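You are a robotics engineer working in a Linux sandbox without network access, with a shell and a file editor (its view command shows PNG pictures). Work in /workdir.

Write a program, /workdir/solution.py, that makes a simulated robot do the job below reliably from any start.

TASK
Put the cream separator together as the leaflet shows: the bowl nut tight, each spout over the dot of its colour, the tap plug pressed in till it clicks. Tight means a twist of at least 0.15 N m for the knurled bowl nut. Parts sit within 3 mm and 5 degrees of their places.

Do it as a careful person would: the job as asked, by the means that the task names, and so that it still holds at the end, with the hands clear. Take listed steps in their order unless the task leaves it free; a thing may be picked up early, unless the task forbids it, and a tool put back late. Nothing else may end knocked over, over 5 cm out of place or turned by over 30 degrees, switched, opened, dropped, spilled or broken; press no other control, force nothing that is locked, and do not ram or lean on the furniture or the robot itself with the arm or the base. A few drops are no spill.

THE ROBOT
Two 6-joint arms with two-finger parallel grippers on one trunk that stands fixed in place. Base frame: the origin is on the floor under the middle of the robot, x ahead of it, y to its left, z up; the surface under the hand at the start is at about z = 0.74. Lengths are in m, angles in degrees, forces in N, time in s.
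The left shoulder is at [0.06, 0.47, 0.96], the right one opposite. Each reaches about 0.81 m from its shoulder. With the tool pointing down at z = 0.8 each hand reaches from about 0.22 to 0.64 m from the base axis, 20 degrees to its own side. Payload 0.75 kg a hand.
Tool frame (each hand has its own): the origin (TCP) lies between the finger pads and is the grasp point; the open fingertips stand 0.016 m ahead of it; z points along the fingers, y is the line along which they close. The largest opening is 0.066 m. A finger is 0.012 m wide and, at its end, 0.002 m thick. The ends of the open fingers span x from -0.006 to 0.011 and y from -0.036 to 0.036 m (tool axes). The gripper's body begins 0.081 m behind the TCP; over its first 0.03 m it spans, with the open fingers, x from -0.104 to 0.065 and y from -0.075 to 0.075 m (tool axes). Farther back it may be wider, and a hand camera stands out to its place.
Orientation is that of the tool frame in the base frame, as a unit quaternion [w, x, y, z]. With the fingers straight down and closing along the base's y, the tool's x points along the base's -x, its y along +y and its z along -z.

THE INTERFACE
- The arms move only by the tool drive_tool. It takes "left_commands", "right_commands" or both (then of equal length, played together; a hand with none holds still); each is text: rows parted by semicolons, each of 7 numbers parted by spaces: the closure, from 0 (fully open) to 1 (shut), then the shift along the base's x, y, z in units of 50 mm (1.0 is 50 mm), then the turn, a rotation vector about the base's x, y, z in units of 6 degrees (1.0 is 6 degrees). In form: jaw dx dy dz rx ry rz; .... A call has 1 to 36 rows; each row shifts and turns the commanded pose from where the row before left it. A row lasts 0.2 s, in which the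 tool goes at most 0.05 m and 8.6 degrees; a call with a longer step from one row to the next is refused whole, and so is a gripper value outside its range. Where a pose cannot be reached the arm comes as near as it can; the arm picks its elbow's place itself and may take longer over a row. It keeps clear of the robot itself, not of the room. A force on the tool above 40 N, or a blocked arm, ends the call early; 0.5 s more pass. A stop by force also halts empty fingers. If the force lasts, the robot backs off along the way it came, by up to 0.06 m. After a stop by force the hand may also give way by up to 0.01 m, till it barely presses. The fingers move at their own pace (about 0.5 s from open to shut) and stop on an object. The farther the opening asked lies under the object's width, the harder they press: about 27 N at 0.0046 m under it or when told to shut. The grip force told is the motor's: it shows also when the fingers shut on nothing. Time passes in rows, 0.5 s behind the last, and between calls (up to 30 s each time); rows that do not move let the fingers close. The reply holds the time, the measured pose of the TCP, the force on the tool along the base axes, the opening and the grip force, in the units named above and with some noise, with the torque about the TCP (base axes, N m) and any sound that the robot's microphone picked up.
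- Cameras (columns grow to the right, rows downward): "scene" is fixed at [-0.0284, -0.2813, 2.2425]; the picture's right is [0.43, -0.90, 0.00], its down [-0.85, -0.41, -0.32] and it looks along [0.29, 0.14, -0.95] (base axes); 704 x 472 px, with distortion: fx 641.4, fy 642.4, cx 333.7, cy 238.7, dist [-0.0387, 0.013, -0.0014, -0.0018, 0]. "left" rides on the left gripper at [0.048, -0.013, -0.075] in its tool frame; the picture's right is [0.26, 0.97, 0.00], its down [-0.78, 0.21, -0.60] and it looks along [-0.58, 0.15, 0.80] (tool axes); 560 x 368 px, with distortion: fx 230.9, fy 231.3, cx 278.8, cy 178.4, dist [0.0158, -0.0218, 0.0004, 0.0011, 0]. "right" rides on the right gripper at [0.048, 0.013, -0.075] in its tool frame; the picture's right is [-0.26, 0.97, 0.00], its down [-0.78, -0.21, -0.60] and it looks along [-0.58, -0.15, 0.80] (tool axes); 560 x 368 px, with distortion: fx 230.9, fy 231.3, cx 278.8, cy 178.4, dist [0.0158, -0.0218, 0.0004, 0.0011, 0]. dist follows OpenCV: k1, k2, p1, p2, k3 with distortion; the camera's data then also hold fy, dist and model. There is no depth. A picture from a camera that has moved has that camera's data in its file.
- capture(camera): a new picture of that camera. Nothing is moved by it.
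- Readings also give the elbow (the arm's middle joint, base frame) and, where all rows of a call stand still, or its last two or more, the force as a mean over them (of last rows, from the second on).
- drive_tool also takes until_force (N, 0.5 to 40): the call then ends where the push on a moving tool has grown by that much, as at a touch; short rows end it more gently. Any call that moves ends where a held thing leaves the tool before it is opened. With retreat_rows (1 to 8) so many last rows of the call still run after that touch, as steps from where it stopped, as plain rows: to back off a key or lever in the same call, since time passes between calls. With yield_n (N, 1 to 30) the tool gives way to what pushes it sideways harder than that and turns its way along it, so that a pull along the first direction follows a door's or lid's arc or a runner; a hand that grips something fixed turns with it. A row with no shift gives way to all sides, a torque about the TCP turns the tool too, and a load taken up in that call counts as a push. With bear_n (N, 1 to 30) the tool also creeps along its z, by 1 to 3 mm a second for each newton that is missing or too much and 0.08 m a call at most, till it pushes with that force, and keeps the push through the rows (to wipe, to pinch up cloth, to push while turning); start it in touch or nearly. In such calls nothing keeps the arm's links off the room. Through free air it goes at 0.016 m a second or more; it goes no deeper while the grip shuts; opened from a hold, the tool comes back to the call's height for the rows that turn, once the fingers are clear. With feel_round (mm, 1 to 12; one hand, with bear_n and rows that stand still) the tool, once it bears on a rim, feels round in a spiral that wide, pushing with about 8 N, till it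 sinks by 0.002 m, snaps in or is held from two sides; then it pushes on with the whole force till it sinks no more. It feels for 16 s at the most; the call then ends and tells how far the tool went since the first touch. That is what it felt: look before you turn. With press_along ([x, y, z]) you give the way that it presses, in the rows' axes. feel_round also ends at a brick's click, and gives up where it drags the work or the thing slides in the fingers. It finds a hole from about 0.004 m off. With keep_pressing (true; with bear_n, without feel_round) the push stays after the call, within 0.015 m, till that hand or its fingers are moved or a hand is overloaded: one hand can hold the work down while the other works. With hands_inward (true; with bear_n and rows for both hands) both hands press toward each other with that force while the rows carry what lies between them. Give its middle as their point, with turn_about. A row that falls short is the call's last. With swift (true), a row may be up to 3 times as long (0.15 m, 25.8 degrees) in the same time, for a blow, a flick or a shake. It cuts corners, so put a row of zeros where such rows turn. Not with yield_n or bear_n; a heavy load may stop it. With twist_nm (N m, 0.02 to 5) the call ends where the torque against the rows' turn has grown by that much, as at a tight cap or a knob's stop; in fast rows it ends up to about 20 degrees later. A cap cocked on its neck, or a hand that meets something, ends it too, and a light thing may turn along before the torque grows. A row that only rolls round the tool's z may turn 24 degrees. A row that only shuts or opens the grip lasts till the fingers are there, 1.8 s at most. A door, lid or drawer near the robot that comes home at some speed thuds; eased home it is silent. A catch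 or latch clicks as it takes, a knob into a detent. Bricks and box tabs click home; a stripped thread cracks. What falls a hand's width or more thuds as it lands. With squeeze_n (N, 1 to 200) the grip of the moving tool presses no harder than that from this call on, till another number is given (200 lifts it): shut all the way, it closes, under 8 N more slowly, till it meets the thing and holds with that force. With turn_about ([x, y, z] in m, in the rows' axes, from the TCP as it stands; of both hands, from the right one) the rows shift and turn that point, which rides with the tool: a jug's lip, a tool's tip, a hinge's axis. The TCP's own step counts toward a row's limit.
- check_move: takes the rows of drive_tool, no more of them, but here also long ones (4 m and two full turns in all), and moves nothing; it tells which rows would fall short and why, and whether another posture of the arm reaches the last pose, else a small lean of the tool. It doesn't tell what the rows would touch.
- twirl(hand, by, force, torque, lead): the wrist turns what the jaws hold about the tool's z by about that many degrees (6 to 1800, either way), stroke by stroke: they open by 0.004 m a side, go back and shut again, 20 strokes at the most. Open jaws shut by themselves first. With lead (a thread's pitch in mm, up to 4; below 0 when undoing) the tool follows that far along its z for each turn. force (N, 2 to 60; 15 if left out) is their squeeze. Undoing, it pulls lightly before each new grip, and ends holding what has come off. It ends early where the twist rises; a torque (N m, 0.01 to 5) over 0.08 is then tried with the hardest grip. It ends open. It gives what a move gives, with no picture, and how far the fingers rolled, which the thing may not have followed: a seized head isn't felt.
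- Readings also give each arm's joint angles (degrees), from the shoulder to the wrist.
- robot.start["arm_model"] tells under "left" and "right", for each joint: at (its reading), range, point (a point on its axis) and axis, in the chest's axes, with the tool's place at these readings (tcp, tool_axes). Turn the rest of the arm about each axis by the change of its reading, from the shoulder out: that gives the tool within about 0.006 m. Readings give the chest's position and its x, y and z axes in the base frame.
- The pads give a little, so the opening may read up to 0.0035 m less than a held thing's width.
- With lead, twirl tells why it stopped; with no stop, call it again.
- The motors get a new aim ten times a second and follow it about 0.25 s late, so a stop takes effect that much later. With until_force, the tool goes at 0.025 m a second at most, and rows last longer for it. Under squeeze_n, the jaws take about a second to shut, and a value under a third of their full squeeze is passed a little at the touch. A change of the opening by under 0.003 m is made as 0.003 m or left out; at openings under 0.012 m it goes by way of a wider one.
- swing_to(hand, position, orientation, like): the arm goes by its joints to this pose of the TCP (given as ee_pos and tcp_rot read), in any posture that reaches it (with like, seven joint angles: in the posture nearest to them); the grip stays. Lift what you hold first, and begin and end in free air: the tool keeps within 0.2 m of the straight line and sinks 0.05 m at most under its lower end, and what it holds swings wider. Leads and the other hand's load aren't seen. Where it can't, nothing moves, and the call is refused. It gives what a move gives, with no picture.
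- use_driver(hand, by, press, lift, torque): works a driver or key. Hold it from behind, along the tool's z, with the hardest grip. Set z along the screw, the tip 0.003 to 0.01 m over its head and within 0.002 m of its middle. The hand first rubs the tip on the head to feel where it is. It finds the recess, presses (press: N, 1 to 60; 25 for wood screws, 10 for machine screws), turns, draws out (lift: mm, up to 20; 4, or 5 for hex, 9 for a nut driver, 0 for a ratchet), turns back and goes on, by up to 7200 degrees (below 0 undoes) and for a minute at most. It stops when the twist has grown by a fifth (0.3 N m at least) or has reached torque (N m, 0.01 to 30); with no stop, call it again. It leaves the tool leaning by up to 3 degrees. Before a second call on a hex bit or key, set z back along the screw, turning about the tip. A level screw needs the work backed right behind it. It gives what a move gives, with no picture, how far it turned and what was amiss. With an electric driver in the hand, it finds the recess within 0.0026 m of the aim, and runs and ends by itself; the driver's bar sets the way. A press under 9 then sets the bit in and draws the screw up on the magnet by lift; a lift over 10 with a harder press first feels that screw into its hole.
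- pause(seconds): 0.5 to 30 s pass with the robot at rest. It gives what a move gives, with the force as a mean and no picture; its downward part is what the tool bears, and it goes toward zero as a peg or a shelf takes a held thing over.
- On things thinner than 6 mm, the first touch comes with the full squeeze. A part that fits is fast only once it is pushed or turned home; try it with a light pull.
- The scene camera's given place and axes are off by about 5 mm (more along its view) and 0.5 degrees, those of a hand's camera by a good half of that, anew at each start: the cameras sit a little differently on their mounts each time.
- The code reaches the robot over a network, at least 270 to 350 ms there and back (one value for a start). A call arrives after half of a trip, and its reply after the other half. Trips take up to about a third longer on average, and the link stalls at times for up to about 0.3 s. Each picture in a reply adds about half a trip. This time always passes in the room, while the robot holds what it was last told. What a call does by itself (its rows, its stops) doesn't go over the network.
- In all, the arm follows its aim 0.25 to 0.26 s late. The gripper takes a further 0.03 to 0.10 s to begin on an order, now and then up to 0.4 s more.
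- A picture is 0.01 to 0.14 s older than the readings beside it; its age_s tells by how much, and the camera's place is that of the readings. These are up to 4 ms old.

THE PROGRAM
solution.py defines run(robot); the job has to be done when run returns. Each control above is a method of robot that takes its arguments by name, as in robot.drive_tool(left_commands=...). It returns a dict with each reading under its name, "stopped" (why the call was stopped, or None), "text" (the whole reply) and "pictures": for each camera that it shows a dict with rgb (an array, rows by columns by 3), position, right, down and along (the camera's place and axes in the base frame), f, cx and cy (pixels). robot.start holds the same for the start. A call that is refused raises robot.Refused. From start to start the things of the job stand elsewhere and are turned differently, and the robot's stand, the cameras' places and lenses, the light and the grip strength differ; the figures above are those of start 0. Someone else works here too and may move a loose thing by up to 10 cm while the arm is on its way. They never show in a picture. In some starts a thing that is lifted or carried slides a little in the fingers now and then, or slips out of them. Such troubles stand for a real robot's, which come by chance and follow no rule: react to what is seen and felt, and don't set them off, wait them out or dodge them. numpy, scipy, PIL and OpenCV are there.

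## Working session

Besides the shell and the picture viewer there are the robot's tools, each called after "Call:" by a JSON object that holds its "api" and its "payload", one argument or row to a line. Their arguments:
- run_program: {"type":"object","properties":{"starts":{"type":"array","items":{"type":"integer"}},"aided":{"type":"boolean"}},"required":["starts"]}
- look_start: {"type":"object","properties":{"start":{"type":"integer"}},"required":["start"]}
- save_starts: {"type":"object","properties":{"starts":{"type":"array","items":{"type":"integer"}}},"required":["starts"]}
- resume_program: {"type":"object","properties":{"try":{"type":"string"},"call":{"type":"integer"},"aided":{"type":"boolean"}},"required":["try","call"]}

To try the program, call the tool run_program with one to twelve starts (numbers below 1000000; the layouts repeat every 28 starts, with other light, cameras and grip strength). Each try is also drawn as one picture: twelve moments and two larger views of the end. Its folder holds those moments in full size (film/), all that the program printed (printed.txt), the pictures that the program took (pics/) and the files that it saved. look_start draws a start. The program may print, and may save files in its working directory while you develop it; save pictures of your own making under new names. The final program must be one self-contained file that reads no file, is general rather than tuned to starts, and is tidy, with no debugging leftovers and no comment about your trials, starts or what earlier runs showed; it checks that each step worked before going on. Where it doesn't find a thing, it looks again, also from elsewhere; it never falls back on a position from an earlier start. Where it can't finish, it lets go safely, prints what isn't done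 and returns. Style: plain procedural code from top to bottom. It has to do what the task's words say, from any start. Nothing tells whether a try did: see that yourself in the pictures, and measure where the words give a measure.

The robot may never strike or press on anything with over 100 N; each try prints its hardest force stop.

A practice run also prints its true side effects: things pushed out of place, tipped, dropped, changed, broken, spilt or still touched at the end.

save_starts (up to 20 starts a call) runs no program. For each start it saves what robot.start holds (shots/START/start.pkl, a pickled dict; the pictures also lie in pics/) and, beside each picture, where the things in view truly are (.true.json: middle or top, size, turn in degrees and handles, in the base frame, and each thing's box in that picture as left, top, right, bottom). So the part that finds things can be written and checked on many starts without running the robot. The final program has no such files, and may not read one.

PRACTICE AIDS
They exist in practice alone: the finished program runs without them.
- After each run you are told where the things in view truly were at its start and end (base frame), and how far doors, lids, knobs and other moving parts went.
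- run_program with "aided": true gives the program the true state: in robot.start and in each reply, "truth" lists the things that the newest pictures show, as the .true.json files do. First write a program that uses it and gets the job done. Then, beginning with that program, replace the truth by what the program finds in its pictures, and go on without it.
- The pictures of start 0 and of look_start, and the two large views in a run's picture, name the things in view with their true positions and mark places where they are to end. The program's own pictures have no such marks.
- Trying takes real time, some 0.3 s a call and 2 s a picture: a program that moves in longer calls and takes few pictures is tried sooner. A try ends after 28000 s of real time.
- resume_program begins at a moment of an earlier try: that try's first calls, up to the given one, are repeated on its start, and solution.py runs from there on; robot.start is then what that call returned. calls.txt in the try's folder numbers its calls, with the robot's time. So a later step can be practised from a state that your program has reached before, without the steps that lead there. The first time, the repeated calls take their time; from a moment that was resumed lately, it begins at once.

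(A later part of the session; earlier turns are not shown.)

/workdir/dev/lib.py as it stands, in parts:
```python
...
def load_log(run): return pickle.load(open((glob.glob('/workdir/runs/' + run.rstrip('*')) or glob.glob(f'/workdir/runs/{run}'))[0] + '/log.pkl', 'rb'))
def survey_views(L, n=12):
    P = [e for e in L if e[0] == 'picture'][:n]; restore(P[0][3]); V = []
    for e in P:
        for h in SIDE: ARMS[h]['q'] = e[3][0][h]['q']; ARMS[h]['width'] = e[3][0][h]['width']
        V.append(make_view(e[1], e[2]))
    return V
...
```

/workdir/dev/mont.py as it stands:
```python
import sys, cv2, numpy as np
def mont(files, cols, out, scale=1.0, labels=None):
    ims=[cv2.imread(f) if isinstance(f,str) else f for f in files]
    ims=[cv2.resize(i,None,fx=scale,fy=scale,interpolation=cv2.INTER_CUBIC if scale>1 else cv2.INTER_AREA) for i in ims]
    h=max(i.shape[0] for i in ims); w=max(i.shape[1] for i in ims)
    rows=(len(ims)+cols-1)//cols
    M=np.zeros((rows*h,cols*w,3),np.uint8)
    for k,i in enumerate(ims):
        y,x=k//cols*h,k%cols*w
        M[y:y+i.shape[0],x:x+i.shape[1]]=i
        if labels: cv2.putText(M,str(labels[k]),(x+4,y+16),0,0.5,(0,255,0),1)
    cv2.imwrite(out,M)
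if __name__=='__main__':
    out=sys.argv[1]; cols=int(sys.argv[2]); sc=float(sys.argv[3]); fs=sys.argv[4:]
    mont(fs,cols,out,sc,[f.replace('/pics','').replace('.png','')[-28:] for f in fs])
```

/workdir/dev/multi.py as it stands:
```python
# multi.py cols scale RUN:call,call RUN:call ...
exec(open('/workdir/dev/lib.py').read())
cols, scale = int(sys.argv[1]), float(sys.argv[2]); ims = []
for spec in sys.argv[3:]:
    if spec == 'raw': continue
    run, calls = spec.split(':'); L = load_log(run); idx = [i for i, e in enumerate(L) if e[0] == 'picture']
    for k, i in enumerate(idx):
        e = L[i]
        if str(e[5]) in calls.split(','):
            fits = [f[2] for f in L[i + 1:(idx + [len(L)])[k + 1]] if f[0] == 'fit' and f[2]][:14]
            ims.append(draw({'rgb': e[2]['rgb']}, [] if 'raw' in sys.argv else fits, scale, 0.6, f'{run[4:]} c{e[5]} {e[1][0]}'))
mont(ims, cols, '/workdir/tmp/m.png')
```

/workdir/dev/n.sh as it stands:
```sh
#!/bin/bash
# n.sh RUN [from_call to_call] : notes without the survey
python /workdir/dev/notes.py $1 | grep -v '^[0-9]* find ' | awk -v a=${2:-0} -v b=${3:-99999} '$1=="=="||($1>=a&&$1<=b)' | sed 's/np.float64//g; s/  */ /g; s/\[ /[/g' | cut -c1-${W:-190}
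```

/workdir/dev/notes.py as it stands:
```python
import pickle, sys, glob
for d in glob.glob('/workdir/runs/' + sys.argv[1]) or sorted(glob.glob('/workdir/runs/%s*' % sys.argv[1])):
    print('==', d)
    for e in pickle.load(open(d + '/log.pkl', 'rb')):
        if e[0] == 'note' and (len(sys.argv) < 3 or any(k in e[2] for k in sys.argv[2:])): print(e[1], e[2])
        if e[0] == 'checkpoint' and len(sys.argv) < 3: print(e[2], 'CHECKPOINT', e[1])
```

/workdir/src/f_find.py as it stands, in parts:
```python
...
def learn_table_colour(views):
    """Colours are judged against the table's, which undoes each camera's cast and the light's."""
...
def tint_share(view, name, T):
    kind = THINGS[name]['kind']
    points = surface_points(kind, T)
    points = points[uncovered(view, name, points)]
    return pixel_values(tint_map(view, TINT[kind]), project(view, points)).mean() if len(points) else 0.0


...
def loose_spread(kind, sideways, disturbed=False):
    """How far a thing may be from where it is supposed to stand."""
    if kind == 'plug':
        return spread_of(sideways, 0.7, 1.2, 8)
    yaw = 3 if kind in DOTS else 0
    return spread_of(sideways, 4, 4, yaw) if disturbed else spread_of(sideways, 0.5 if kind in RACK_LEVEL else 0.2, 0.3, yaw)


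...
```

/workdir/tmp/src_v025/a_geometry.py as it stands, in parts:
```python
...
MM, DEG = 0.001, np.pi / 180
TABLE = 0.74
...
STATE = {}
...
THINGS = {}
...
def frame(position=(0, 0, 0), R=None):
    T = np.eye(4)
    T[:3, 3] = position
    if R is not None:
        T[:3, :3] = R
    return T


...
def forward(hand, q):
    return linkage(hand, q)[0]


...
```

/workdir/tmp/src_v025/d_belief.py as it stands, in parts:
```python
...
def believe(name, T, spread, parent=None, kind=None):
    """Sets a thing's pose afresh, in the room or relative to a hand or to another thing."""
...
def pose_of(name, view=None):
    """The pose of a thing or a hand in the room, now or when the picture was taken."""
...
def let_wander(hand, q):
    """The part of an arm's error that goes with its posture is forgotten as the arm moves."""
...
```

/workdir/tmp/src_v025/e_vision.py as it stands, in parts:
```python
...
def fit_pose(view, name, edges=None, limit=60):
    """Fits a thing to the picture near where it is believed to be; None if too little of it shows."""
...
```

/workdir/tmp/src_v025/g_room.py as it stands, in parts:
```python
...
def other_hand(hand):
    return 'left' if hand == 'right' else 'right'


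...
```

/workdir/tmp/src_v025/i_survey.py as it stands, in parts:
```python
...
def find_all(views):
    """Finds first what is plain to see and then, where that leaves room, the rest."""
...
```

Call:
{"api": "run_program", "payload": {
  "starts": [2,8,14,18,20,27],
  "aided": true
}}

```text
start 2: the program ran to its end; ended at 640 s after 254 calls; force stops 0; side effects: none; picture: runs/026_start2/film.png
truly, at the start (base frame, m): bowl base middle [0.6, 0.119, 0.783], turned -73.0 degrees; sealing ring middle [0.286, 0.348, 0.76], turned -83.0 degrees; cone disc middle [0.298, 0.259, 0.772], turned -83.0 degrees; cone disc middle [0.309, 0.17, 0.772], turned -83.0 degrees; cone disc middle [0.32, 0.08, 0.772], turned -83.0 degrees; cone disc middle [0.376, 0.359, 0.772], turned -83.0 degrees; cone disc middle [0.387, 0.27, 0.772], turned -83.0 degrees; cone disc middle [0.398, 0.181, 0.772], turned -83.0 degrees; brass top disc middle [0.41, 0.092, 0.777], turned -83.0 degrees; bowl hood middle [0.553, 0.427, 0.773], turned -7.0 degrees; skim milk spout middle [0.353, -0.213, 0.769], turned -18.0 degrees; cream spout middle [0.289, -0.394, 0.761], turned -91.0 degrees; float chamber middle [0.692, -0.189, 0.763], turned 146.0 degrees; milk float middle [0.407, 0.471, 0.753], turned -121.0 degrees; milk tank middle [0.557, -0.503, 0.78], turned 143.0 degrees; knurled bowl nut middle [0.582, 0.221, 0.746], turned 167.0 degrees
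truly, at the end (base frame, m): bowl base middle [0.455, -0.05, 0.871], turned -149.0 degrees; sealing ring middle [0.456, -0.05, 0.835], turned 5.0 degrees; cone disc middle [0.298, 0.259, 0.772], turned -83.0 degrees; cone disc middle [0.309, 0.17, 0.772], turned -83.0 degrees; cone disc middle [0.32, 0.08, 0.772], turned -83.0 degrees; cone disc middle [0.376, 0.36, 0.772], turned -83.0 degrees; cone disc middle [0.398, 0.181, 0.772], turned -83.0 degrees; brass top disc middle [0.41, 0.092, 0.777], turned -83.0 degrees; bowl hood middle [0.455, -0.049, 0.871], turned 172.0 degrees; skim milk spout middle [0.353, -0.213, 0.769], turned -18.0 degrees; cream spout middle [0.289, -0.394, 0.761], turned -91.0 degrees; float chamber middle [0.692, -0.189, 0.763], turned 146.0 degrees; milk float middle [0.407, 0.471, 0.753], turned -121.0 degrees; milk tank middle [0.557, -0.503, 0.78], turned 143.0 degrees; knurled bowl nut middle [0.455, -0.05, 0.91], turned -42.0 degrees; tap plug middle [0.521, -0.257, 0.75], turned -72.0 degrees
tighten stopped in row 22 (left hand): the held thing left the tool; the commanded pose is now the measured one
tighten stopped in row 6 (right hand): the held thing left the tool; the commanded pose is now the measured one
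CRASH RuntimeError('stopped in row 6 (right hand): the held thing left the tool; the commanded pose is now the measured one')

start 8: the program ran to its end; ended at 175 s after 53 calls; force stops 0; side effects: none; picture: runs/026_start8/film.png
truly, at the start (base frame, m): bowl base middle [0.576, -0.005, 0.783], turned -179.0 degrees; sealing ring middle [0.308, 0.291, 0.76], turned -80.0 degrees; cone disc middle [0.324, 0.203, 0.772], turned -80.0 degrees; cone disc middle [0.34, 0.114, 0.772], turned -80.0 degrees; cone disc middle [0.356, 0.026, 0.772], turned -80.0 degrees; cone disc middle [0.396, 0.307, 0.772], turned -80.0 degrees; cone disc middle [0.412, 0.219, 0.772], turned -80.0 degrees; cone disc middle [0.428, 0.13, 0.772], turned -80.0 degrees; brass top disc middle [0.445, 0.042, 0.777], turned -80.0 degrees; bowl hood middle [0.583, 0.142, 0.773], turned -86.0 degrees; skim milk spout middle [0.381, -0.318, 0.769], turned -15.0 degrees; cream spout middle [0.336, -0.524, 0.761], turned -79.0 degrees; float chamber middle [0.615, -0.344, 0.763], turned -171.0 degrees; milk float middle [0.605, 0.305, 0.753], turned -16.0 degrees; milk tank middle [0.565, -0.61, 0.78], turned 130.0 degrees; knurled bowl nut middle [0.613, 0.374, 0.746], turned -127.0 degrees
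truly, at the end (base frame, m): bowl base middle [0.576, -0.005, 0.783], turned -179.0 degrees; sealing ring middle [0.308, 0.291, 0.76], turned -80.0 degrees; cone disc middle [0.324, 0.203, 0.772], turned -80.0 degrees; cone disc middle [0.34, 0.114, 0.772], turned -80.0 degrees; cone disc middle [0.356, 0.026, 0.772], turned -80.0 degrees; cone disc middle [0.396, 0.307, 0.772], turned -80.0 degrees; cone disc middle [0.412, 0.219, 0.772], turned -80.0 degrees; cone disc middle [0.428, 0.13, 0.772], turned -80.0 degrees; brass top disc middle [0.445, 0.042, 0.777], turned -80.0 degrees; bowl hood middle [0.583, 0.142, 0.773], turned -86.0 degrees; skim milk spout middle [0.381, -0.318, 0.769], turned -15.0 degrees; cream spout middle [0.336, -0.524, 0.761], turned -79.0 degrees; float chamber middle [0.615, -0.344, 0.763], turned -171.0 degrees; milk float middle [0.605, 0.305, 0.753], turned -16.0 degrees; milk tank middle [0.565, -0.61, 0.78], turned 130.0 degrees; knurled bowl nut middle [0.613, 0.374, 0.746], turned -127.0 degrees
CRASH RuntimeError('the base is nowhere to be seen')

start 14: the program ran to its end; ended at 617 s after 262 calls; force stops 2, the hardest at 40 N; side effects: none; picture: runs/026_start14/film.png
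truly, at the start (base frame, m): bowl base middle [0.567, 0.137, 0.783], turned 114.0 degrees; sealing ring middle [0.242, 0.404, 0.76], turned -78.0 degrees; cone disc middle [0.26, 0.316, 0.772], turned -78.0 degrees; cone disc middle [0.279, 0.227, 0.772], turned -78.0 degrees; cone disc middle [0.297, 0.139, 0.772], turned -78.0 degrees; cone disc middle [0.33, 0.422, 0.772], turned -78.0 degrees; cone disc middle [0.348, 0.334, 0.772], turned -78.0 degrees; cone disc middle [0.367, 0.246, 0.772], turned -78.0 degrees; brass top disc middle [0.385, 0.158, 0.777], turned -78.0 degrees; bowl hood middle [0.581, 0.294, 0.773], turned -95.0 degrees; skim milk spout middle [0.331, -0.168, 0.769], turned -15.0 degrees; cream spout middle [0.297, -0.371, 0.761], turned -79.0 degrees; float chamber middle [0.615, -0.17, 0.763], turned 119.0 degrees; milk float middle [0.555, 0.42, 0.753], turned -29.0 degrees; milk tank middle [0.5, -0.429, 0.78], turned 60.0 degrees; knurled bowl nut middle [0.337, 0.507, 0.746], turned -152.0 degrees
truly, at the end (base frame, m): bowl base middle [0.405, 0.0, 0.871], turned 76.0 degrees; sealing ring middle [0.405, 0.0, 0.835], turned -100.0 degrees; cone disc middle [0.26, 0.316, 0.772], turned -78.0 degrees; cone disc middle [0.279, 0.227, 0.772], turned -78.0 degrees; cone disc middle [0.297, 0.139, 0.772], turned -78.0 degrees; cone disc middle [0.33, 0.422, 0.772], turned -78.0 degrees; cone disc middle [0.348, 0.334, 0.772], turned -78.0 degrees; cone disc middle [0.367, 0.246, 0.772], turned -78.0 degrees; brass top disc middle [0.385, 0.158, 0.777], turned -78.0 degrees; bowl hood middle [0.405, 0.0, 0.871], turned -175.0 degrees; skim milk spout middle [0.331, -0.168, 0.769], turned -15.0 degrees; cream spout middle [0.297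, -0.371, 0.761], turned -79.0 degrees; float chamber middle [0.615, -0.17, 0.763], turned 119.0 degrees; milk float middle [0.555, 0.42, 0.753], turned -29.0 degrees; milk tank middle [0.5, -0.429, 0.78], turned 60.0 degrees; knurled bowl nut middle [0.405, 0.0, 0.91], turned 144.0 degrees
fit_part hood a part is no longer where it was
tighten stopped in row 11 (right hand): the force on the tool passed its limit at 40 N (the readings are from after the stop); the commanded pose is now the measured one
tighten stopped in row 11 (left hand): the force on the tool passed its limit at 40 N (the readings are from after the stop); the commanded pose is now the measured one
CRASH RuntimeError('stopped in row 11 (left hand): the force on the tool passed its limit at 40 N (the readings are from after the stop); the commanded pose is now the measured one')

start 18: the program ran to its end; ended at 604 s after 289 calls; force stops 0; side effects: none; picture: runs/026_start18/film.png
truly, at the start (base frame, m): bowl base middle [0.492, 0.259, 0.783], turned -98.0 degrees; sealing ring middle [0.305, 0.52, 0.76], turned -90.0 degrees; cone disc middle [0.305, 0.43, 0.772], turned -90.0 degrees; cone disc middle [0.305, 0.34, 0.772], turned -90.0 degrees; cone disc middle [0.305, 0.25, 0.772], turned -90.0 degrees; cone disc middle [0.395, 0.52, 0.772], turned -90.0 degrees; cone disc middle [0.395, 0.43, 0.772], turned -90.0 degrees; cone disc middle [0.395, 0.34, 0.772], turned -90.0 degrees; brass top disc middle [0.395, 0.25, 0.777], turned -90.0 degrees; bowl hood middle [0.489, 0.377, 0.773], turned 3.0 degrees; skim milk spout middle [0.303, -0.097, 0.769], turned -7.0 degrees; cream spout middle [0.326, -0.323, 0.761], turned -92.0 degrees; float chamber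 middle [0.565, -0.088, 0.763], turned -99.0 degrees; milk float middle [0.438, 0.616, 0.753], turned -168.0 degrees; milk tank middle [0.538, -0.281, 0.78], turned -119.0 degrees; knurled bowl nut middle [0.601, 0.215, 0.746], turned -93.0 degrees
truly, at the end (base frame, m): bowl base middle [0.405, 0.1, 0.871], turned -99.0 degrees; sealing ring middle [0.41, 0.104, 0.837], turned -123.0 degrees; cone disc middle [0.305, 0.43, 0.772], turned -90.0 degrees; cone disc middle [0.305, 0.34, 0.772], turned -90.0 degrees; cone disc middle [0.305, 0.25, 0.772], turned -90.0 degrees; cone disc middle [0.395, 0.52, 0.772], turned -90.0 degrees; cone disc middle [0.395, 0.43, 0.772], turned -90.0 degrees; cone disc middle [0.395, 0.34, 0.772], turned -90.0 degrees; bowl hood middle [0.403, 0.097, 0.874], turned -85.0 degrees; skim milk spout middle [0.303, -0.097, 0.769], turned -7.0 degrees; cream spout middle [0.326, -0.323, 0.761], turned -92.0 degrees; float chamber middle [0.565, -0.088, 0.763], turned -99.0 degrees; milk float middle [0.438, 0.616, 0.753], turned -168.0 degrees; milk tank middle [0.538, -0.281, 0.78], turned -119.0 degrees; knurled bowl nut middle [0.405, 0.1, 0.913], turned 48.0 degrees; tap plug middle [0.285, 0.142, 0.75], turned 33.0 degrees
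fit_part nut it does not sit right
tighten stopped in row 6 (right hand): the held thing left the tool; the commanded pose is now the measured one
tighten stopped in row 17 (left hand): the held thing left the tool; the commanded pose is now the measured one
CRASH RuntimeError('stopped in row 17 (left hand): the held thing left the tool; the commanded pose is now the measured one')

start 20: the program ran to its end; ended at 596 s after 251 calls; force stops 0; side effects: none; picture: runs/026_start20/film.png
truly, at the start (base frame, m): sealing ring middle [0.333, 0.453, 0.76], turned -95.0 degrees; cone disc middle [0.325, 0.364, 0.772], turned -95.0 degrees; cone disc middle [0.316, 0.274, 0.772], turned -95.0 degrees; cone disc middle [0.308, 0.185, 0.772], turned -95.0 degrees; cone disc middle [0.423, 0.445, 0.772], turned -95.0 degrees; cone disc middle [0.414, 0.355, 0.772], turned -95.0 degrees; cone disc middle [0.406, 0.266, 0.772], turned -95.0 degrees; brass top disc middle [0.397, 0.176, 0.777], turned -95.0 degrees; bowl hood middle [0.53, 0.304, 0.773], turned 114.0 degrees; skim milk spout middle [0.381, -0.168, 0.769], turned -15.0 degrees; cream spout middle [0.41, -0.377, 0.761], turned -93.0 degrees; float chamber middle [0.615, -0.21, 0.763], turned 144.0 degrees; milk float middle [0.548, 0.403, 0.753], turned -93.0 degrees; milk tank middle [0.594, -0.428, 0.78], turned -32.0 degrees; knurled bowl nut middle [0.611, 0.448, 0.746], turned 121.0 degrees; tap stand middle [0.31, 0.0, 0.75], turned -90.0 degrees
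truly, at the end (base frame, m): bowl base middle [0.455, 0.0, 0.871], turned 37.0 degrees; sealing ring middle [0.455, 0.0, 0.835], turned 147.0 degrees; cone disc middle [0.325, 0.364, 0.772], turned -95.0 degrees; cone disc middle [0.316, 0.274, 0.772], turned -95.0 degrees; cone disc middle [0.308, 0.185, 0.772], turned -95.0 degrees; cone disc middle [0.423, 0.445, 0.772], turned -95.0 degrees; cone disc middle [0.414, 0.355, 0.772], turned -95.0 degrees; cone disc middle [0.406, 0.266, 0.772], turned -95.0 degrees; brass top disc middle [0.397, 0.176, 0.777], turned -95.0 degrees; bowl hood middle [0.454, 0.0, 0.871], turned 121.0 degrees; skim milk spout middle [0.381, -0.168, 0.769], turned -15.0 degrees; cream spout middle [0.41, -0.377, 0.761], turned -93.0 degrees; float chamber middle [0.615, -0.21, 0.763], turned 144.0 degrees; milk float middle [0.548, 0.403, 0.753], turned -93.0 degrees; milk tank middle [0.594, -0.428, 0.78], turned -32.0 degrees; knurled bowl nut middle [0.455, 0.0, 0.91], turned -91.0 degrees
truly, parts that move: separator crank turns from 0 (shut) to 360 (open) degrees: 0 at the start, 0 to 0 on the way, 0 at the end
tighten stopped in row 12 (right hand): the held thing left the tool; the commanded pose is now the measured one
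tighten stopped in row 5 (right hand): the held thing left the tool; the commanded pose is now the measured one
CRASH RuntimeError('stopped in row 5 (right hand): the held thing left the tool; the commanded pose is now the measured one')

start 27: the program ran to its end; ended at 256 s after 107 calls; force stops 1, the hardest at 40 N; side effects: none; picture: runs/026_start27/film.png
truly, at the start (base frame, m): bowl base middle [0.472, 0.028, 0.783], turned -88.0 degrees; sealing ring middle [0.227, 0.258, 0.76], turned -87.0 degrees; cone disc middle [0.233, 0.168, 0.772], turned -87.0 degrees; cone disc middle [0.238, 0.079, 0.772], turned -87.0 degrees; cone disc middle [0.244, -0.011, 0.772], turned -87.0 degrees; cone disc middle [0.317, 0.264, 0.772], turned -87.0 degrees; cone disc middle [0.323, 0.174, 0.772], turned -87.0 degrees; cone disc middle [0.328, 0.084, 0.772], turned -87.0 degrees; brass top disc middle [0.333, -0.006, 0.777], turned -87.0 degrees; bowl hood middle [0.446, 0.165, 0.773], turned 74.0 degrees; skim milk spout middle [0.362, -0.288, 0.769], turned -167.0 degrees; cream spout middle [0.262, -0.496, 0.761], turned 74.0 degrees; float chamber middle [0.548, -0.336, 0.763], turned -133.0 degrees; milk float middle [0.445, 0.358, 0.753], turned 75.0 degrees; milk tank middle [0.527, -0.538, 0.78], turned -108.0 degrees; knurled bowl nut middle [0.497, 0.259, 0.746], turned -17.0 degrees
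truly, at the end (base frame, m): bowl base middle [0.263, 0.095, 0.767], turned 179.0 degrees; sealing ring middle [0.261, 0.098, 0.775], turned 100.0 degrees; cone disc middle [0.232, 0.17, 0.772], turned -89.0 degrees; cone disc middle [0.237, 0.078, 0.776], turned -65.0 degrees; cone disc middle [0.244, -0.011, 0.772], turned -87.0 degrees; cone disc middle [0.317, 0.264, 0.772], turned -87.0 degrees; cone disc middle [0.323, 0.174, 0.772], turned -87.0 degrees; cone disc middle [0.328, 0.084, 0.772], turned -84.0 degrees; brass top disc middle [0.333, -0.006, 0.777], turned -87.0 degrees; bowl hood middle [0.451, 0.165, 0.773], turned 75.0 degrees; skim milk spout middle [0.362, -0.288, 0.769], turned -167.0 degrees; cream spout middle [0.262, -0.496, 0.761], turned 74.0 degrees; float chamber middle [0.548, -0.336, 0.763], turned -133.0 degrees; milk float middle [0.445, 0.358, 0.753], turned 75.0 degrees; milk tank middle [0.527, -0.538, 0.78], turned -108.0 degrees; knurled bowl nut middle [0.497, 0.259, 0.746], turned -17.0 degrees
fit_part ring stopped in row 2 (left hand): the force on the tool passed its limit at 40 N (the readings are from after the stop); the commanded pose is now the measured one
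fit_part ring the ring is nowhere to be seen
CRASH RuntimeError('the ring is nowhere to be seen')
```

```bash
cd /workdir
cat > dev/t41.py <<'E'
# t41.py RUN.. : strokes with truth
exec(open('/workdir/dev/lib.py').read())
for run in sys.argv[2:]:
    L=load_log(run); print(run); k=0
    for i,e in enumerate(L):
        if e[0]!='note': continue
        if e[2].startswith('strokes'): hand=e[2].split()[1]; helper=other_hand(hand); print(' ',e[2]); k=0
        if e[2].startswith('neck'): print(' ',e[1],e[2])
        if e[2].startswith('TROUBLE tighten'): print(' ',e[1],e[2][19:90])
        if e[2].startswith('stroke '):
            r=[x for x in L[:i] if x[0]=='reply'][-1][1]; t=r['true']; k+=1
            g=lambda n:([v for k,v in t.items() if n in k] or [['?']*5])[0]
            nut,hood,base=g('nut'),g('hood'),g('bowl base'); w=e[2].split()
            if k%int(sys.argv[1])==1 or float(w[3])<1.6 or w[11]!='None':
                print(' ',e[1],'turn',w[1][:3],'gap',w[3],'tq',w[5],'w',w[7][:4],'| nut',nut[2],nut[3],'hood',hood[3],'t',hood[4],'base',base[3],'| w',w[9][:4],'F',np.round(r[helper+'_contact_force']).astype(int),np.round(r[hand+'_contact_force']).astype(int),' '.join(w[14:20])[:28])
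E
python dev/t41.py 5 026_start2 026_start14 026_start20
```

```text
026_start2
  strokes right (30, -90, 3.8, -0.3) 150.00 0.85
  133 neck 0.90 31.00 [-0.3 -0.1  0.5]
  141 turn 149 gap 9.02 tq 0.28 w 26.0 | nut 0.912 -53.0 hood -117.0 t 2 base -77.0 | w 31.1 F [ 2 -1 10] [-12 -19   0] 
  163 turn 149 gap 6.28 tq 0.25 w 27.8 | nut 0.909 -35.0 hood -118.0 t 2 base -78.0 | w 31.1 F [ 2  0 10] [-14 -22   0] 
  185 turn 149 gap 3.51 tq 0.30 w 27.5 | nut 0.906 -21.0 hood -118.0 t 2 base -78.0 | w 31.1 F [2 0 9] [-11 -21  -5] 
  203 turn 149 gap 1.13 tq 0.27 w 26.0 | nut 0.904 127.0 hood -118.0 t 2 base -79.0 | w 31.1 F [ 1  0 11] [-14 -21  -1] 
  208 turn 149 gap 0.54 tq 0.20 w 27.1 | nut 0.903 29.0 hood -121.0 t 2 base -82.0 | w 31.1 F [ 2 -1  9] [-13 -21  -1] 
  213 turn 148 gap 0.41 tq -0.24 w 26.2 | nut 0.904 -47.0 hood 163.0 t 2 base -157.0 | w 0.00 F [0 1 0] [ 6 11  4] 22 (left hand): the held thi
  213 stopped in row 22 (left hand): the held thing left the tool; the comman
  strokes right (30, -90, 3.8, -0.3) 150.00 0.85
  229 neck 0.90 31.10 [-0.8  0.3 -0.4]
  239 turn 148 gap -0.03 tq 0.63 w 27.0 | nut 0.903 -43.0 hood 171.0 t 3 base -150.0 | w 31.2 F [ 6 -5 10] [-11 -20   0] 
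  244 turn 34. gap 0.04 tq -0.06 w 0.00 | nut 0.904 -42.0 hood 171.0 t 3 base -150.0 | w 31.1 F [ 1 -2  0] [2 2 0] 6 (right hand): the held thi
  244 stopped in row 6 (right hand): the held thing left the tool; the comman
026_start14
  strokes right (20, -90, 3.9, 0.0) 135.00 0.84
  136 neck 0.50 30.60 [ 1.3 -1.4  0.2]
  143 turn 134 gap 8.69 tq -0.04 w 27.8 | nut 0.912 70.0 hood -156.0 t 2 base 95.0 | w 31.0 F [ 6 -5 12] [3 8 7] 
  165 turn 134 gap 7.17 tq 0.14 w 26.1 | nut 0.909 97.0 hood -156.0 t 2 base 94.0 | w 31.3 F [ 4 -4 13] [-15 -22   0] 
  188 turn 134 gap 4.12 tq 0.14 w 26.1 | nut 0.906 142.0 hood -156.0 t 2 base 94.0 | w 31.3 F [ 5 -4 13] [-14 -22   0] 
  210 turn 133 gap 1.45 tq 0.46 w 26.1 | nut 0.904 -170.0 hood -157.0 t 2 base 94.0 | w 31.3 F [ 4 -5 13] [-13 -21   0] 
  215 turn 50. gap 0.74 tq 0.22 w 23.5 | nut 0.904 171.0 hood -157.0 t 3 base 93.0 | w 31.3 F [ 1 -3  0] [-11 -14   0] 9 (right hand): the torque g
  226 turn 58. gap 0.47 tq -0.04 w 0.00 | nut 0.903 171.0 hood -157.0 t 3 base 93.0 | w 31.3 F [ 1 -1  0] [-11 -14  -2] 11 (right hand): the force o
  226 stopped in row 11 (right hand): the force on the tool passed its limit 
  strokes left (20, -90, 3.7, 0.0) 135.00 0.90
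  243 neck 0.80 30.80 [0.6 0.1 0.8]
  252 turn 58. gap -0.79 tq 0.16 w 22.0 | nut 0.904 145.0 hood -173.0 t 3 base 77.0 | w 30.2 F [ 1 -2  1] [ 1  2 -5] 11 (left hand): the force on
  252 stopped in row 11 (left hand): the force on the tool passed its limit a
026_start20
  strokes right (40, -90, 3.6, -0.4) 120.00 0.57
  121 neck 1.00 31.10 [-0.4 -0.6  0.9]
  128 turn 120 gap 9.21 tq 0.27 w 26.1 | nut 0.912 -81.0 hood 131.0 t 2 base 49.0 | w 31.5 F [2 2 8] [-10 -23  -2] 
  151 turn 120 gap 7.48 tq 0.21 w 27.8 | nut 0.91 37.0 hood 130.0 t 2 base 48.0 | w 31.5 F [1 2 8] [-12 -24  -1] 
  173 turn 120 gap 5.11 tq 0.23 w 27.4 | nut 0.907 152.0 hood 130.0 t 2 base 47.0 | w 31.5 F [1 0 7] [-11 -23  -4] 
  198 turn 120 gap 2.69 tq 0.15 w 25.9 | nut 0.905 -83.0 hood 129.0 t 2 base 46.0 | w 31.5 F [2 2 8] [ -8 -15   0] 
  212 turn 118 gap 1.36 tq 0.69 w 26.2 | nut 0.903 -79.0 hood 121.0 t 2 base 37.0 | w 31.2 F [2 2 9] [-10 -23  -1] 
  217 turn 70. gap 0.79 tq -0.05 w 0.00 | nut 0.903 -91.0 hood 121.0 t 2 base 37.0 | w 31.0 F [ 2 -1  0] [-1  0  0] 12 (right hand): the held th
  217 stopped in row 12 (right hand): the held thing left the tool; the comma
  strokes right (40, -90, 3.6, -0.4) 120.00 0.57
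  233 neck 0.70 31.10 [-0.3  1.2 -0.8]
  241 turn 32. gap 0.73 tq -0.09 w 0.00 | nut 0.903 -91.0 hood 121.0 t 2 base 37.0 | w 31.0 F [ 2 -1  1] [-2 -2 -1] 5 (right hand): the held thi
  241 stopped in row 5 (right hand): the held thing left the tool; the comman
```

```bash
cd /workdir; cat > tmp/a.py <<'E'
exec(open('/workdir/dev/lib.py').read())
for run in ('026_start2','026_start14','026_start20','026_start18','025_start3','025_start12'):
    L=load_log(run); out=[]
    for i,e in enumerate(L):
        if e[0]!='note': continue
        if e[2].startswith('strokes'): hand=e[2].split()[1]; helper=other_hand(hand); out.append('|')
        if e[2].startswith('stroke ') and len(out)<22:
            x=[x for x in L[:i] if x[0]=='reply'][-1]; r=x[1]; q,aim,way=x[2][hand]
            z=forward(hand,q)[:3,2]; zh=forward(helper,x[2][helper][0])[:3,2]
            out.append('%.2f%s'%(-np.dot(r[hand+'_wrist_torque'],z),'S' if r['stopped'] else ''))
    print(run,' '.join(out))
E
python tmp/a.py; W=150 dev/n.sh 026_start18 44 135 | grep -E "ring|hood|TROUB" | grep -v -E "take look|CHECK" | head -32
```

```text
026_start2 | -0.04 -0.04 -0.09 -0.06 -0.01 -0.02 -0.02 -0.05 -0.07 -0.07 0.02 -0.05 -0.06 -0.02 -0.03 -0.04 -0.04S | 0.38 0.02S
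026_start14 | 0.07 0.01 0.00 0.02 0.04 0.00 -0.01 0.05 0.04 0.01 0.02 -0.01 -0.02 0.03 -0.03 0.34 0.25S 0.00S | 0.18S
026_start20 | -0.13 -0.10 -0.08 -0.10 -0.11 -0.08 -0.16 0.02 -0.14 -0.08 -0.08 -0.08 -0.09 -0.00 -0.12 0.01 -0.07 -0.11 0.24 0.06S |
026_start18 | 0.05 0.07 0.07 0.07 0.06 0.07 0.05 0.07 0.11 0.19 -0.08S -0.32S -0.32S -0.28S -0.26S -0.25S -0.09S -0.20S -0.01S | -0.14S
025_start3 | 0.02 -0.02 0.01 0.00 -0.02 0.05 -0.02 -0.04 -0.04 -0.04 0.18 0.04 -0.03 -0.04 0.01 -0.01 0.34 -0.08S | 0.22 0.03S | | | |
025_start12 | 0.01 0.04 0.03 -0.03 0.05 0.03 0.04 0.05 0.07 0.02 0.01 0.03 -0.03S 0.00 0.06 0.26 0.03S 0.08 0.03 0.06 0.00 | | | | |
48 plan ring left 45 5.19
56 sight ring 0.84 moved [1.2 -0.1 -3.4 4.7 0. -0.5] [None, None] w 4.20
58 sight ring 0.85 moved [-0. 0.1 -0. -0.1 0.3 -0. ] [None, None] w 4.00
59 watch r ring 0.62 [0.61, 0.62] [2.5 98.4 0.9 0. ] [1.6 98.2 0.5 0. ]
62 sight ring 0.80 moved [-0. 0.1 -0.2 0.2 -0. 0.1] [0.77, None] w 4.00
63 watch r ring 0.65 [0.63, 0.63] [0.4 9.2 0.3 0. ] [0.6 8.9 0.4 0. ]
65 watch r ring 0.72 [0.6, 0.68] [0.2 4.5 0.2 0. ] [0.8 4.1 0.4 0. ]
68 inspect r ring 0.78 [0.6, 0.66] [2.4 1.9 2.1 0. ]
68 DONE fit the ring [('sealing ri', [0.405, 0.099], [0.832, 0.841], -110.0, 2)]
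68 plan hood left 20 0.53
77 sight hood 0.91 moved [-1.2 0.2 0. 0. -0.2 0.9] [None, None, None] w 31.50
79 sight hood 0.93 moved [0.1 0. -0. -0. 0.1 -0. ] [None, None, None] w 31.50
80 watch r hood 0.59 [0.61, 0.67, 0.77] [1. 94.1 0.4 0. ] [1.9 93.4 0.6 0. ]
83 sight hood 0.91 moved [0. -0. -0.1 0.1 -0. 0.2] [None, None, None] w 31.50
84 watch r hood 0.57 [0.6, 0.7, 0.78] [1.1 34.4 0.2 0. ] [1.2 34.1 0.3 0. ]
88 watch r hood 0.68 [0.63, None, None] [1. 2.3 0.1 0. ] [0.3 2.4 0.3 0. ]
91 inspect r hood 0.71 [0.63, None, 0.6] [0.7 -0.2 0.6 0. ]
91 DONE fit the hood [('bowl hood', [0.405, 0.101], [0.838, 0.904], -73.0, 0)]
112 TROUBLE fit_part ('nut',) it does not sit right 
```

```bash
cd /workdir; W=170 dev/n.sh 026_start27 48 82 | tail -16; python dev/notes.py 026_start8 | sed 's/np.float64//g; s/  */ /g' | cut -c1-140 | grep -E "leaflet|base|float" | head -6; cat tmp/dry_a.txt | cut -c1-260
```

```text
51 take look ring 0.67 [0.8 1.4 0.1 0. 0.2 -0. ]
53 take look ring 0.73 [-0.1 -0. -0.1 0.2 0.2 0. ]
56 closed [-0.4 -0.4 -0.1] after [0.1 -0.2 0.1] width 3.30 30.30
58 sight ring 0.71 moved [1.1 -0.8 -1. -0.3 0.4 -0.4] [None, None] w 3.30
61 sight ring 0.72 moved [-0.4 0.8 0.9 0.5 -0.6 0.4] [0.83, 0.68] w 3.30
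61 post right 4 14
63 watch r ring 0.80 [0.71, 0.69] [2.8 98.6 0.5 0. ] [2.1 99.1 0.5 0. ]
66 sight ring 0.65 moved [0.1 0.4 0.5 -1.1 0.4 -0.9] [0.69, 0.71] w 3.30
67 watch r ring 0.72 [0.7, 0.72] [1.3 7.5 0.8 0. ] [1.5 7.4 0.7 0. ]
68 down to 4.20 [0.8 0. 2.6] [-1.6, 0.4, 4.3]
69 watch r ring 0.78 [0.7, 0.68] [0.8 2.6 0.2 0. ] [0.3 2.1 0.3 0. ]
72 inspect r ring None [0.64, None] [0. -0. 0.3 0. ]
72 post left 1 6
73 TROUBLE fit_part ('ring',) stopped in row 2 (left hand): the force on the tool passed its limit at 40 N (the readings are from after the stop); the commanded pose is n
80 inspect l ring None [0.68, None] [1.9 -10.5 5.3 0. ]
81 inspect r ring None [0.71, None] [1.9 -10.5 5.3 0. ]
26 leaflet 0.29 [246.1 418.7 0. ]
26 find base 0.60 False [430. 0. 740.]
26 find float 0.60 True [602.4 302.7 740. ]
26 find base 0.50 False [430. 0. 740.]
28 search base right [ 380. -100. 1000.]
31 search base left [ 380. 100. 1000.]
0 (528 calls 78s) relay plug 4.5>1.0
1 (520 calls 145s) relay plug 2.7>0.9
2 (506 calls 65s) tighten nut: r stroke_nut>orbit room 13 apart -0
3 (514 calls 88s) 
4 (493 calls 79s) plug: FAIL no hand can bring it home in fit_part
5 (502 calls 75s) relay float 1.0>0.7 | plug: FAIL no hand can bring it home in fit_part
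6 (515 calls 71s) relay plug 3.1>1.0
7 (517 calls 77s) relay plug 6.5>1.2
9 (514 calls 73s) relay plug 2.7>0.9
10 (531 calls 68s) relay plug 3.8>1.0
11 (515 calls 78s) relay plug 3.3>0.9
12 (528 calls 80s) relay plug 5.5>1.7
13 (527 calls 94s) relay plug 8.7>0.9
14 (519 calls 89s) relay plug 1.9>1.0
15 (505 calls 91s) 
16 (509 calls 71s) 
17 (557 calls 101s) relay nut 3.4>1.9 | relay plug 9.2>1.2 | relay float 0.9>2.0
18 (503 calls 81s) plug: l take>take room -2 apart 143
19 (504 calls 84s) 
20 (513 calls 73s) tighten nut: r stroke_nut>orbit room 13 apart -0 | relay plug 3.2>1.3
21 (517 calls 89s) tighten nut: r stroke_nut>orbit room 13 apart -0 | relay plug 2.8>1.0
22 (527 calls 92s) relay plug 1.7>0.9
23 (533 calls 73s) plan disc 4 left 45 7.6 | relay plug 1.9>1.1 | relay float 3.7>1.1
24 (530 calls 97s) relay plug 7.0>1.0 | bring plug w: r take>take room -2 apart 106 | bring plug w: r take>take room -4 apart 98
25 (526 calls 90s) relay plug 2.5>0.9 | bring plug w: r take>draw_out room -3 apart 152 | bring plug w: r take>draw_out room -10 apart 153
26 (484 calls 59s) plug: FAIL no hand can bring it home in fit_part
```

```bash
cd /workdir; cat dev/tr.py | head -20; python dev/tr.py 026_start27 68 74 left base,ring 2>&1 | cut -c1-230; python dev/multi.py 3 1 026_start27:66,69,72 raw
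```

```text
# tr.py RUN from to hand keys : readings and truth per drive reply
import pickle, sys
import numpy as np
np.set_printoptions(precision=1, suppress=True, linewidth=200)
L = pickle.load(open('/workdir/runs/%s/log.pkl' % sys.argv[1], 'rb'))
a, b, hand = int(sys.argv[2]), int(sys.argv[3]), sys.argv[4]
keys = sys.argv[5].split(',')
for e in L:
    if e[0] == 'reply':
        r = e[1]
        if a <= r.get('call', -1) <= b:
            T = ['%s %.0f %.0f %.0f y%d t%d' % (k, *(1000 * np.array(t[:3])), t[3], t[4]) for k in keys for n, t in (r.get('true') or {}).items() if k in n]
            print(r['call'], np.array(r[hand + '_ee_pos']) * 1000, 'F', np.round(r[hand + '_contact_force']).astype(int), 'w%.0f' % (1000 * r[hand + '_gripper_width']), (r.get('stopped') or '')[:30], r.get('heard') or '', '|', '; '.join(T))
68 [ 367.6 -156.4  851.3] F [-2  0  4] w3   | base 405 -150 827 y-59 t1; ring 405 -150 835 y4 t1
70 [ 363.2 -158.   849.6] F [ 2 -8  2] w13   | base 405 -150 828 y-57 t0; ring 405 -150 834 y5 t1
71 [ 366.7 -153.   885.4] F [ 16 -29 -17] w13   | base 413 -146 852 y-59 t9; ring 406 -146 859 y3 t9
73 [ 367.5 -152.2  886.6] F [ 4 -5  1] w31 stopped in row 2 (left hand):   | base 422 -142 851 y-59 t10; ring 416 -143 859 y3 t9
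```

View /workdir/tmp/m.png

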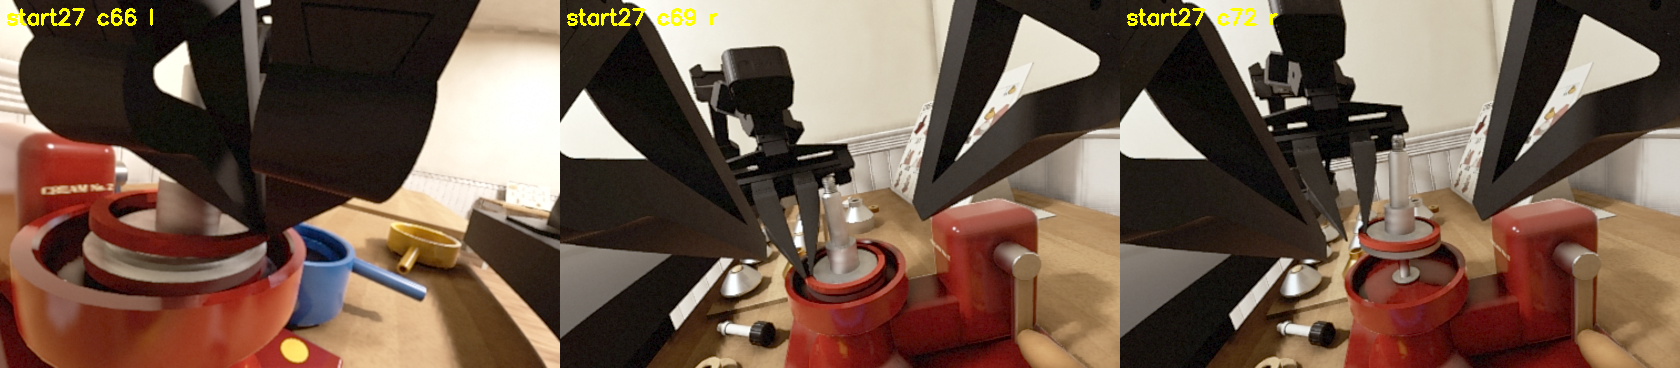

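```bash
cd /workdir; python dev/t41.py 4 026_start18 | head -16 | cut -c1-170; W=150 dev/n.sh 026_start18 100 132 | grep -v -E "take look|CHECK|post" | head -20; python dev/tr.py 026_start18 103 130 right hood,ring,nut | awk 'NR%3==1' | cut -c1-170
```

```text
026_start18
  strokes left (0, -90, 2.8, 1.3) 150.00 1.39
  124 neck 1.10 26.20 [ 0.6 -0.   1.8]
  130 turn 149 gap 8.37 tq 0.04 w 27.6 | nut 0.912 71.0 hood -74.0 t 1 base -83.0 | w 31.6 F [5 3 9] [ 5 -6 -7] 
  156 turn 150 gap 6.57 tq 0.07 w 27.9 | nut 0.91 -170.0 hood -74.0 t 1 base -84.0 | w 31.6 F [2 0 9] [ 12 -14   0] 
  183 turn 149 gap 4.08 tq 0.12 w 26.1 | nut 0.907 -52.0 hood -74.0 t 1 base -86.0 | w 31.6 F [ 1 -1  9] [ 10 -13  -1] 
  199 turn 53. gap 3.11 tq -0.08 w 26.4 | nut 0.906 137.0 hood -74.0 t 1 base -86.0 | w 31.6 F [-4 -4  1] [ 2 -2  0] 9 (left hand): the torque gr
  205 turn 7.0 gap 2.88 tq -0.32 w 26.3 | nut 0.906 134.0 hood -73.0 t 2 base -84.0 | w 31.7 F [-3 -2  0] [1 0 1] 4 (left hand): the torque gr
  212 turn 13. gap 2.91 tq -0.32 w 26.3 | nut 0.906 128.0 hood -71.0 t 3 base -83.0 | w 31.9 F [-3 -2  1] [0 1 0] 4 (left hand): the torque gr
  217 turn 15. gap 2.86 tq -0.28 w 26.3 | nut 0.906 127.0 hood -70.0 t 3 base -81.0 | w 31.7 F [-4 -4  0] [ 3 -2  0] 4 (left hand): the torque gr
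  224 turn 16. gap 2.79 tq -0.26 w 26.3 | nut 0.906 125.0 hood -68.0 t 3 base -80.0 | w 31.7 F [-4 -2  0] [ 3 -3  1] 4 (left hand): the torque gr
  231 turn 18. gap 2.42 tq -0.25 w 26.3 | nut 0.906 124.0 hood -66.0 t 3 base -78.0 | w 31.7 F [-3 -2  0] [ 2 -3  0] 4 (left hand): the torque gr
  236 turn 18. gap 2.34 tq -0.09 w 26.3 | nut 0.906 124.0 hood -63.0 t 3 base -76.0 | w 31.6 F [-6 -6  0] [ 3 -3  0] 5 (left hand): the torque gr
  242 turn 33. gap 2.26 tq -0.20 w 26.3 | nut 0.906 109.0 hood -62.0 t 3 base -75.0 | w 31.5 F [-5 -5 -1] [ 3 -2  1] 6 (left hand): the torque gr
  250 turn 31. gap 2.07 tq 0.00 w 27.6 | nut 0.906 78.0 hood -79.0 t 1 base -92.0 | w 0.00 F [-5 -5  1] [ 2 -4  2] 6 (right hand): the held thi
  250 stopped in row 6 (right hand): the held thing left the tool; the comman
== /workdir/runs/026_start18
101 sight nut 0.81 moved [0.1 0.1 -0.1 -0.2 0.1 0.1] [None, None, 0.92] w 27.90
102 watch r nut 0.53 [0.66, 0.51, 0.72] [0.6 20.8 0.6 0. ] [0.8 20.9 0.6 0. ]
104 sight nut 0.82 moved [0.1 -0.1 -0.1 0.1 0.1 -0.1] [None, None, 0.9] w 27.90
105 watch r nut 0.68 [0.64, 0.54, 0.7] [0.3 4.7 0.1 0. ] [0.3 5.1 0.6 0. ]
106 down to -0.50 [-0.9 -0.2 -0.2] [-1.4, 0.8, 5.3]
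107 watch r nut 0.57 [0.66, 0.61, None] [0.9 -0.2 0.3 0. ] [0.5 -0.4 1.9 0. ]
110 inspect r nut 0.84 [0.65, 0.64, None] [2.9 11.6 0.8 0. ]
112 inspect l nut 0.90 [0.53, 0.45, 0.45] [1.6 -4.1 1.2 0. ]
112 TROUBLE fit_part ('nut',) it does not sit right 
117 inspect l nut 0.88 [0.56, None, 0.51] [1. -2.2 1.5 0. ]
118 inspect r nut 0.60 [0.64, 0.67, None] [1.2 -0.7 1.7 0. ]
118 DONE fit the nut [('knurled bo', [0.405, 0.1], [0.913, 0.926], -141.0, 0)]
118 strokes left (0, -90, 2.8, 1.3) 150.00 1.39
120 watch r nut 0.67 [0.6, 0.53, None] [1.2 -0.7 1.7 0. ] [1. -0.8 1.1 0. ]
122 watch r nut 0.79 [0.52, None, None] [1. -0.8 1.1 0. ] [0.9 -0.8 0.6 0. ]
124 neck 1.10 26.20 [0.6 -0. 1.8]
127 watch l nut None [0.54, None, None] [0.9 -0.8 0.6 0. ] [0.9 -0.8 0.6 0. ]
130 stroke 149.79 gap 8.37 torque 0.04 w 27.60 hold 31.60 25.70 None 
103 [380.9  -1.7 915.1] F [-1  0  0] w66   | hood 405 101 838 y-73 t0; ring 405 100 833 y-110 t0; nut 405 102 918 y-138 t1
109 [380.9  -1.7 915. ] F [0 0 0] w66   | hood 404 99 837 y-76 t4; ring 407 103 832 y-111 t4; nut 405 100 913 y-141 t0
116 [381.   -1.4 915.2] F [4 5 1] w66   | hood 404 99 837 y-76 t4; ring 407 103 832 y-111 t4; nut 405 100 913 y-141 t0
123 [397.1  91.7 888.4] F [-13 -13   6] w50   | hood 404 99 837 y-76 t4; ring 407 103 832 y-111 t4; nut 405 100 913 y-141 t0
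126 [395.8  89.8 890.3] F [7 5 8] w32   | hood 402 98 840 y-74 t2; ring 407 103 833 y-109 t3; nut 403 100 913 y-140 t2
130 [396.   89.5 890.3] F [5 3 9] w32   | hood 402 98 840 y-74 t1; ring 407 103 833 y-110 t4; nut 404 100 912 y71 t0
```

```bash
cd /workdir; grep -n "def uncovered" -B22 -A22 src/e_vision.py | cut -c1-170; cat > tmp/a.py <<'E'
exec(open('/workdir/dev/lib.py').read())
L=load_log('026_start8'); V=survey_views(L,12); THINGS.clear(); STATE['P']=STATE['P'][:50,:50]; STATE['rack']=[]; STATE['leaflet']=[]; learn_table_colour(V)
find_all(V); print(pose_of('stand')[:3,3], np.arctan2(pose_of('stand')[1,0],pose_of('stand')[0,0])/DEG)
believe('base',frame([0.586,-0.014,TABLE]),loose_spread('base',30))
for i,v in enumerate(V):
    let_wander(v['hand'],v['q']); f=fit_pose(v,'base',limit=5)
    if f: print(i,round(f['quality'],2),round(f['shown'],2),f['count'],round(f['surprise']),round(float(tint_share(v,'base',f['T'])),2))
E
OMP_NUM_THREADS=1 python tmp/a.py
```

```text
142-def visible_edges(view, kind, T, pitch=4.0, solids=None):
143-    """Edge points and tangents, in its own frame, that a thing at the pose T turns to the camera."""
144-    found = []
145-    for solid in SHAPES[kind][:solids]:
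146-        eye = invert(T @ solid['place'])[:3, 3]
147-        spacing = pitch * np.linalg.norm(eye - solid['outline'][:, 1].mean() * UP) / view['focal'][0]
148-        points, tangents, outward = body_edges(solid, eye, spacing * (0.6 if solid['rounded'] else 1))
149-        R = solid['place'][:3, :3]
150-        found.append(np.c_[carry(solid['place'], points), tangents @ R.T, outward @ R.T])
151-    points, tangents, outward = np.hsplit(np.concatenate(found), 3)
152-    seen = ~blocked(kind, T, carry(T, points + 0.2 * MM * outward))
153-    return points[seen], tangents[seen]
154-
155-
156-def behind_box(back, half, points):
157-    """Which points, in the camera's frame, have a box before them."""
158-    rays = points @ back[:3, :3].T + 1e-9
159-    crossings = np.array([(-half - back[:3, 3]) / rays, (half - back[:3, 3]) / rays])
160-    enter, leave = crossings.min(0).max(1), crossings.max(0).min(1)
161-    return (0 < enter) & (enter < np.minimum(leave, 0.99))
162-
163-
164:def uncovered(view, name, points):
165-    """Which points, in the camera's frame, are in the picture and hidden by no hand and no other thing."""
166-    free = (pixel_values(view['clear'], project(view, points)) > 0) & (points[:, 2] > 0.02)
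167-    room = invert(camera_pose(view))
168-    T, balls = view['other_hand']
169-    centres, lengths = carry(room @ T, balls[:, :3]), np.linalg.norm(points, axis=1, keepdims=True)
170-    along = points / lengths @ centres.T
171-    free &= ~(((centres ** 2).sum(1) - along ** 2 < balls[:, 3] ** 2) & (along > 0) & (along < lengths)).any(1)
172-    for back, half in fixtures():
173-        free &= ~behind_box(back @ invert(room), half, points)
174-    for other, thing in THINGS.items():
175-        if other != name and not thing['lost'] and free.any():
176-            T = room @ pose_of(other, view)
177-            rays = points[free]
178-            nearest = rays * np.clip(rays @ T[:3, 3] / (rays * rays).sum(1), 0, 1)[:, None]
179-            near = np.flatnonzero(free)[np.linalg.norm(nearest - T[:3, 3], axis=1) < REACH[thing['kind']]]
180-            if len(near):
181-                free[near] = ~blocked(thing['kind'], T, points[near] * (1 - 1.5 * MM / lengths[near]))
182-    return free
183-
184-
185-REACH = {kind: max(np.linalg.norm(solid['place'][:3, 3]) + np.hypot(*solid['outline'].T).max() for solid in solids)
186-         for kind, solids in SHAPES.items()}
[ 0.4551 -0.1508  0.74  ] -0.00016272785830547654
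0 0.72 0.66 84 0 0.62
1 0.73 0.17 26 0 1.0
2 0.38 0.69 109 1 0.84
8 0.65 0.54 86 1 0.77
10 0.73 0.22 26 0 0.83
```

```bash
cd /workdir; python dev/tr.py 026_start18 64 109 left base,hood,ring,nut | awk '$1<70||$1>84&&$1<92||$1>102' | cut -c1-200; python dev/multi.py 4 0.8 026_start18:68,91,107,110 raw
```

```text
64 [433.4  93.6 852.2] F [1 0 4] w4   | base 405 100 828 y-83 t0; ring 405 99 838 y-110 t0
66 [433.4  93.7 851.9] F [1 0 0] w13   | base 405 100 828 y-83 t0; ring 405 99 832 y-110 t2
67 [435.1  92.7 943.3] F [ 0  0 -6] w13   | base 405 100 828 y-83 t0; ring 405 99 832 y-110 t2
69 [473.1 365.6 865.9] F [ 2 -1  5] w58   | base 405 100 828 y-83 t0; ring 405 99 832 y-110 t2
85 [403.5  98.9 939.2] F [0 2 2] w32   | base 405 100 828 y-83 t0; hood 406 101 864 y-73 t0; ring 405 99 832 y-110 t2
86 [403.5  98.3 928.3] F [ 1 -2  3] w32   | base 405 100 828 y-83 t0; hood 406 100 853 y-73 t0; ring 405 99 832 y-110 t2
87 [402.7  99.  915.6] F [ 0 -3  4] w32   | base 405 100 828 y-83 t0; hood 405 101 841 y-73 t0; ring 405 100 833 y-110 t0
89 [402.7  98.8 915.2] F [ 2 -3  4] w46   | base 405 100 828 y-83 t0; hood 405 101 838 y-73 t0; ring 405 100 833 y-110 t0
90 [392.3 110.7 963.7] F [ 0  0 -7] w46   | base 405 100 828 y-83 t0; hood 405 101 838 y-73 t0; ring 405 100 833 y-110 t0
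103 [402.5  99.1 939.1] F [ 2 -2  4] w28   | base 405 100 828 y-83 t0; hood 405 101 838 y-73 t0; ring 405 100 833 y-110 t0; nut 405 102 918 y-138 t1
106 [401.9  98.5 933.5] F [-1  1  5] w28   | base 405 100 828 y-84 t1; hood 404 99 837 y-76 t5; ring 407 103 832 y-111 t5; nut 405 101 913 y-141 t1
108 [401.7  98.1 933.5] F [0 0 1] w42   | base 405 100 828 y-84 t0; hood 404 99 837 y-76 t4; ring 407 103 832 y-111 t4; nut 405 100 913 y-141 t0
109 [386.8 113.7 978.9] F [ 7 -7 -3] w42   | base 405 100 828 y-84 t0; hood 404 99 837 y-76 t4; ring 407 103 832 y-111 t4; nut 405 100 913 y-141 t0
```

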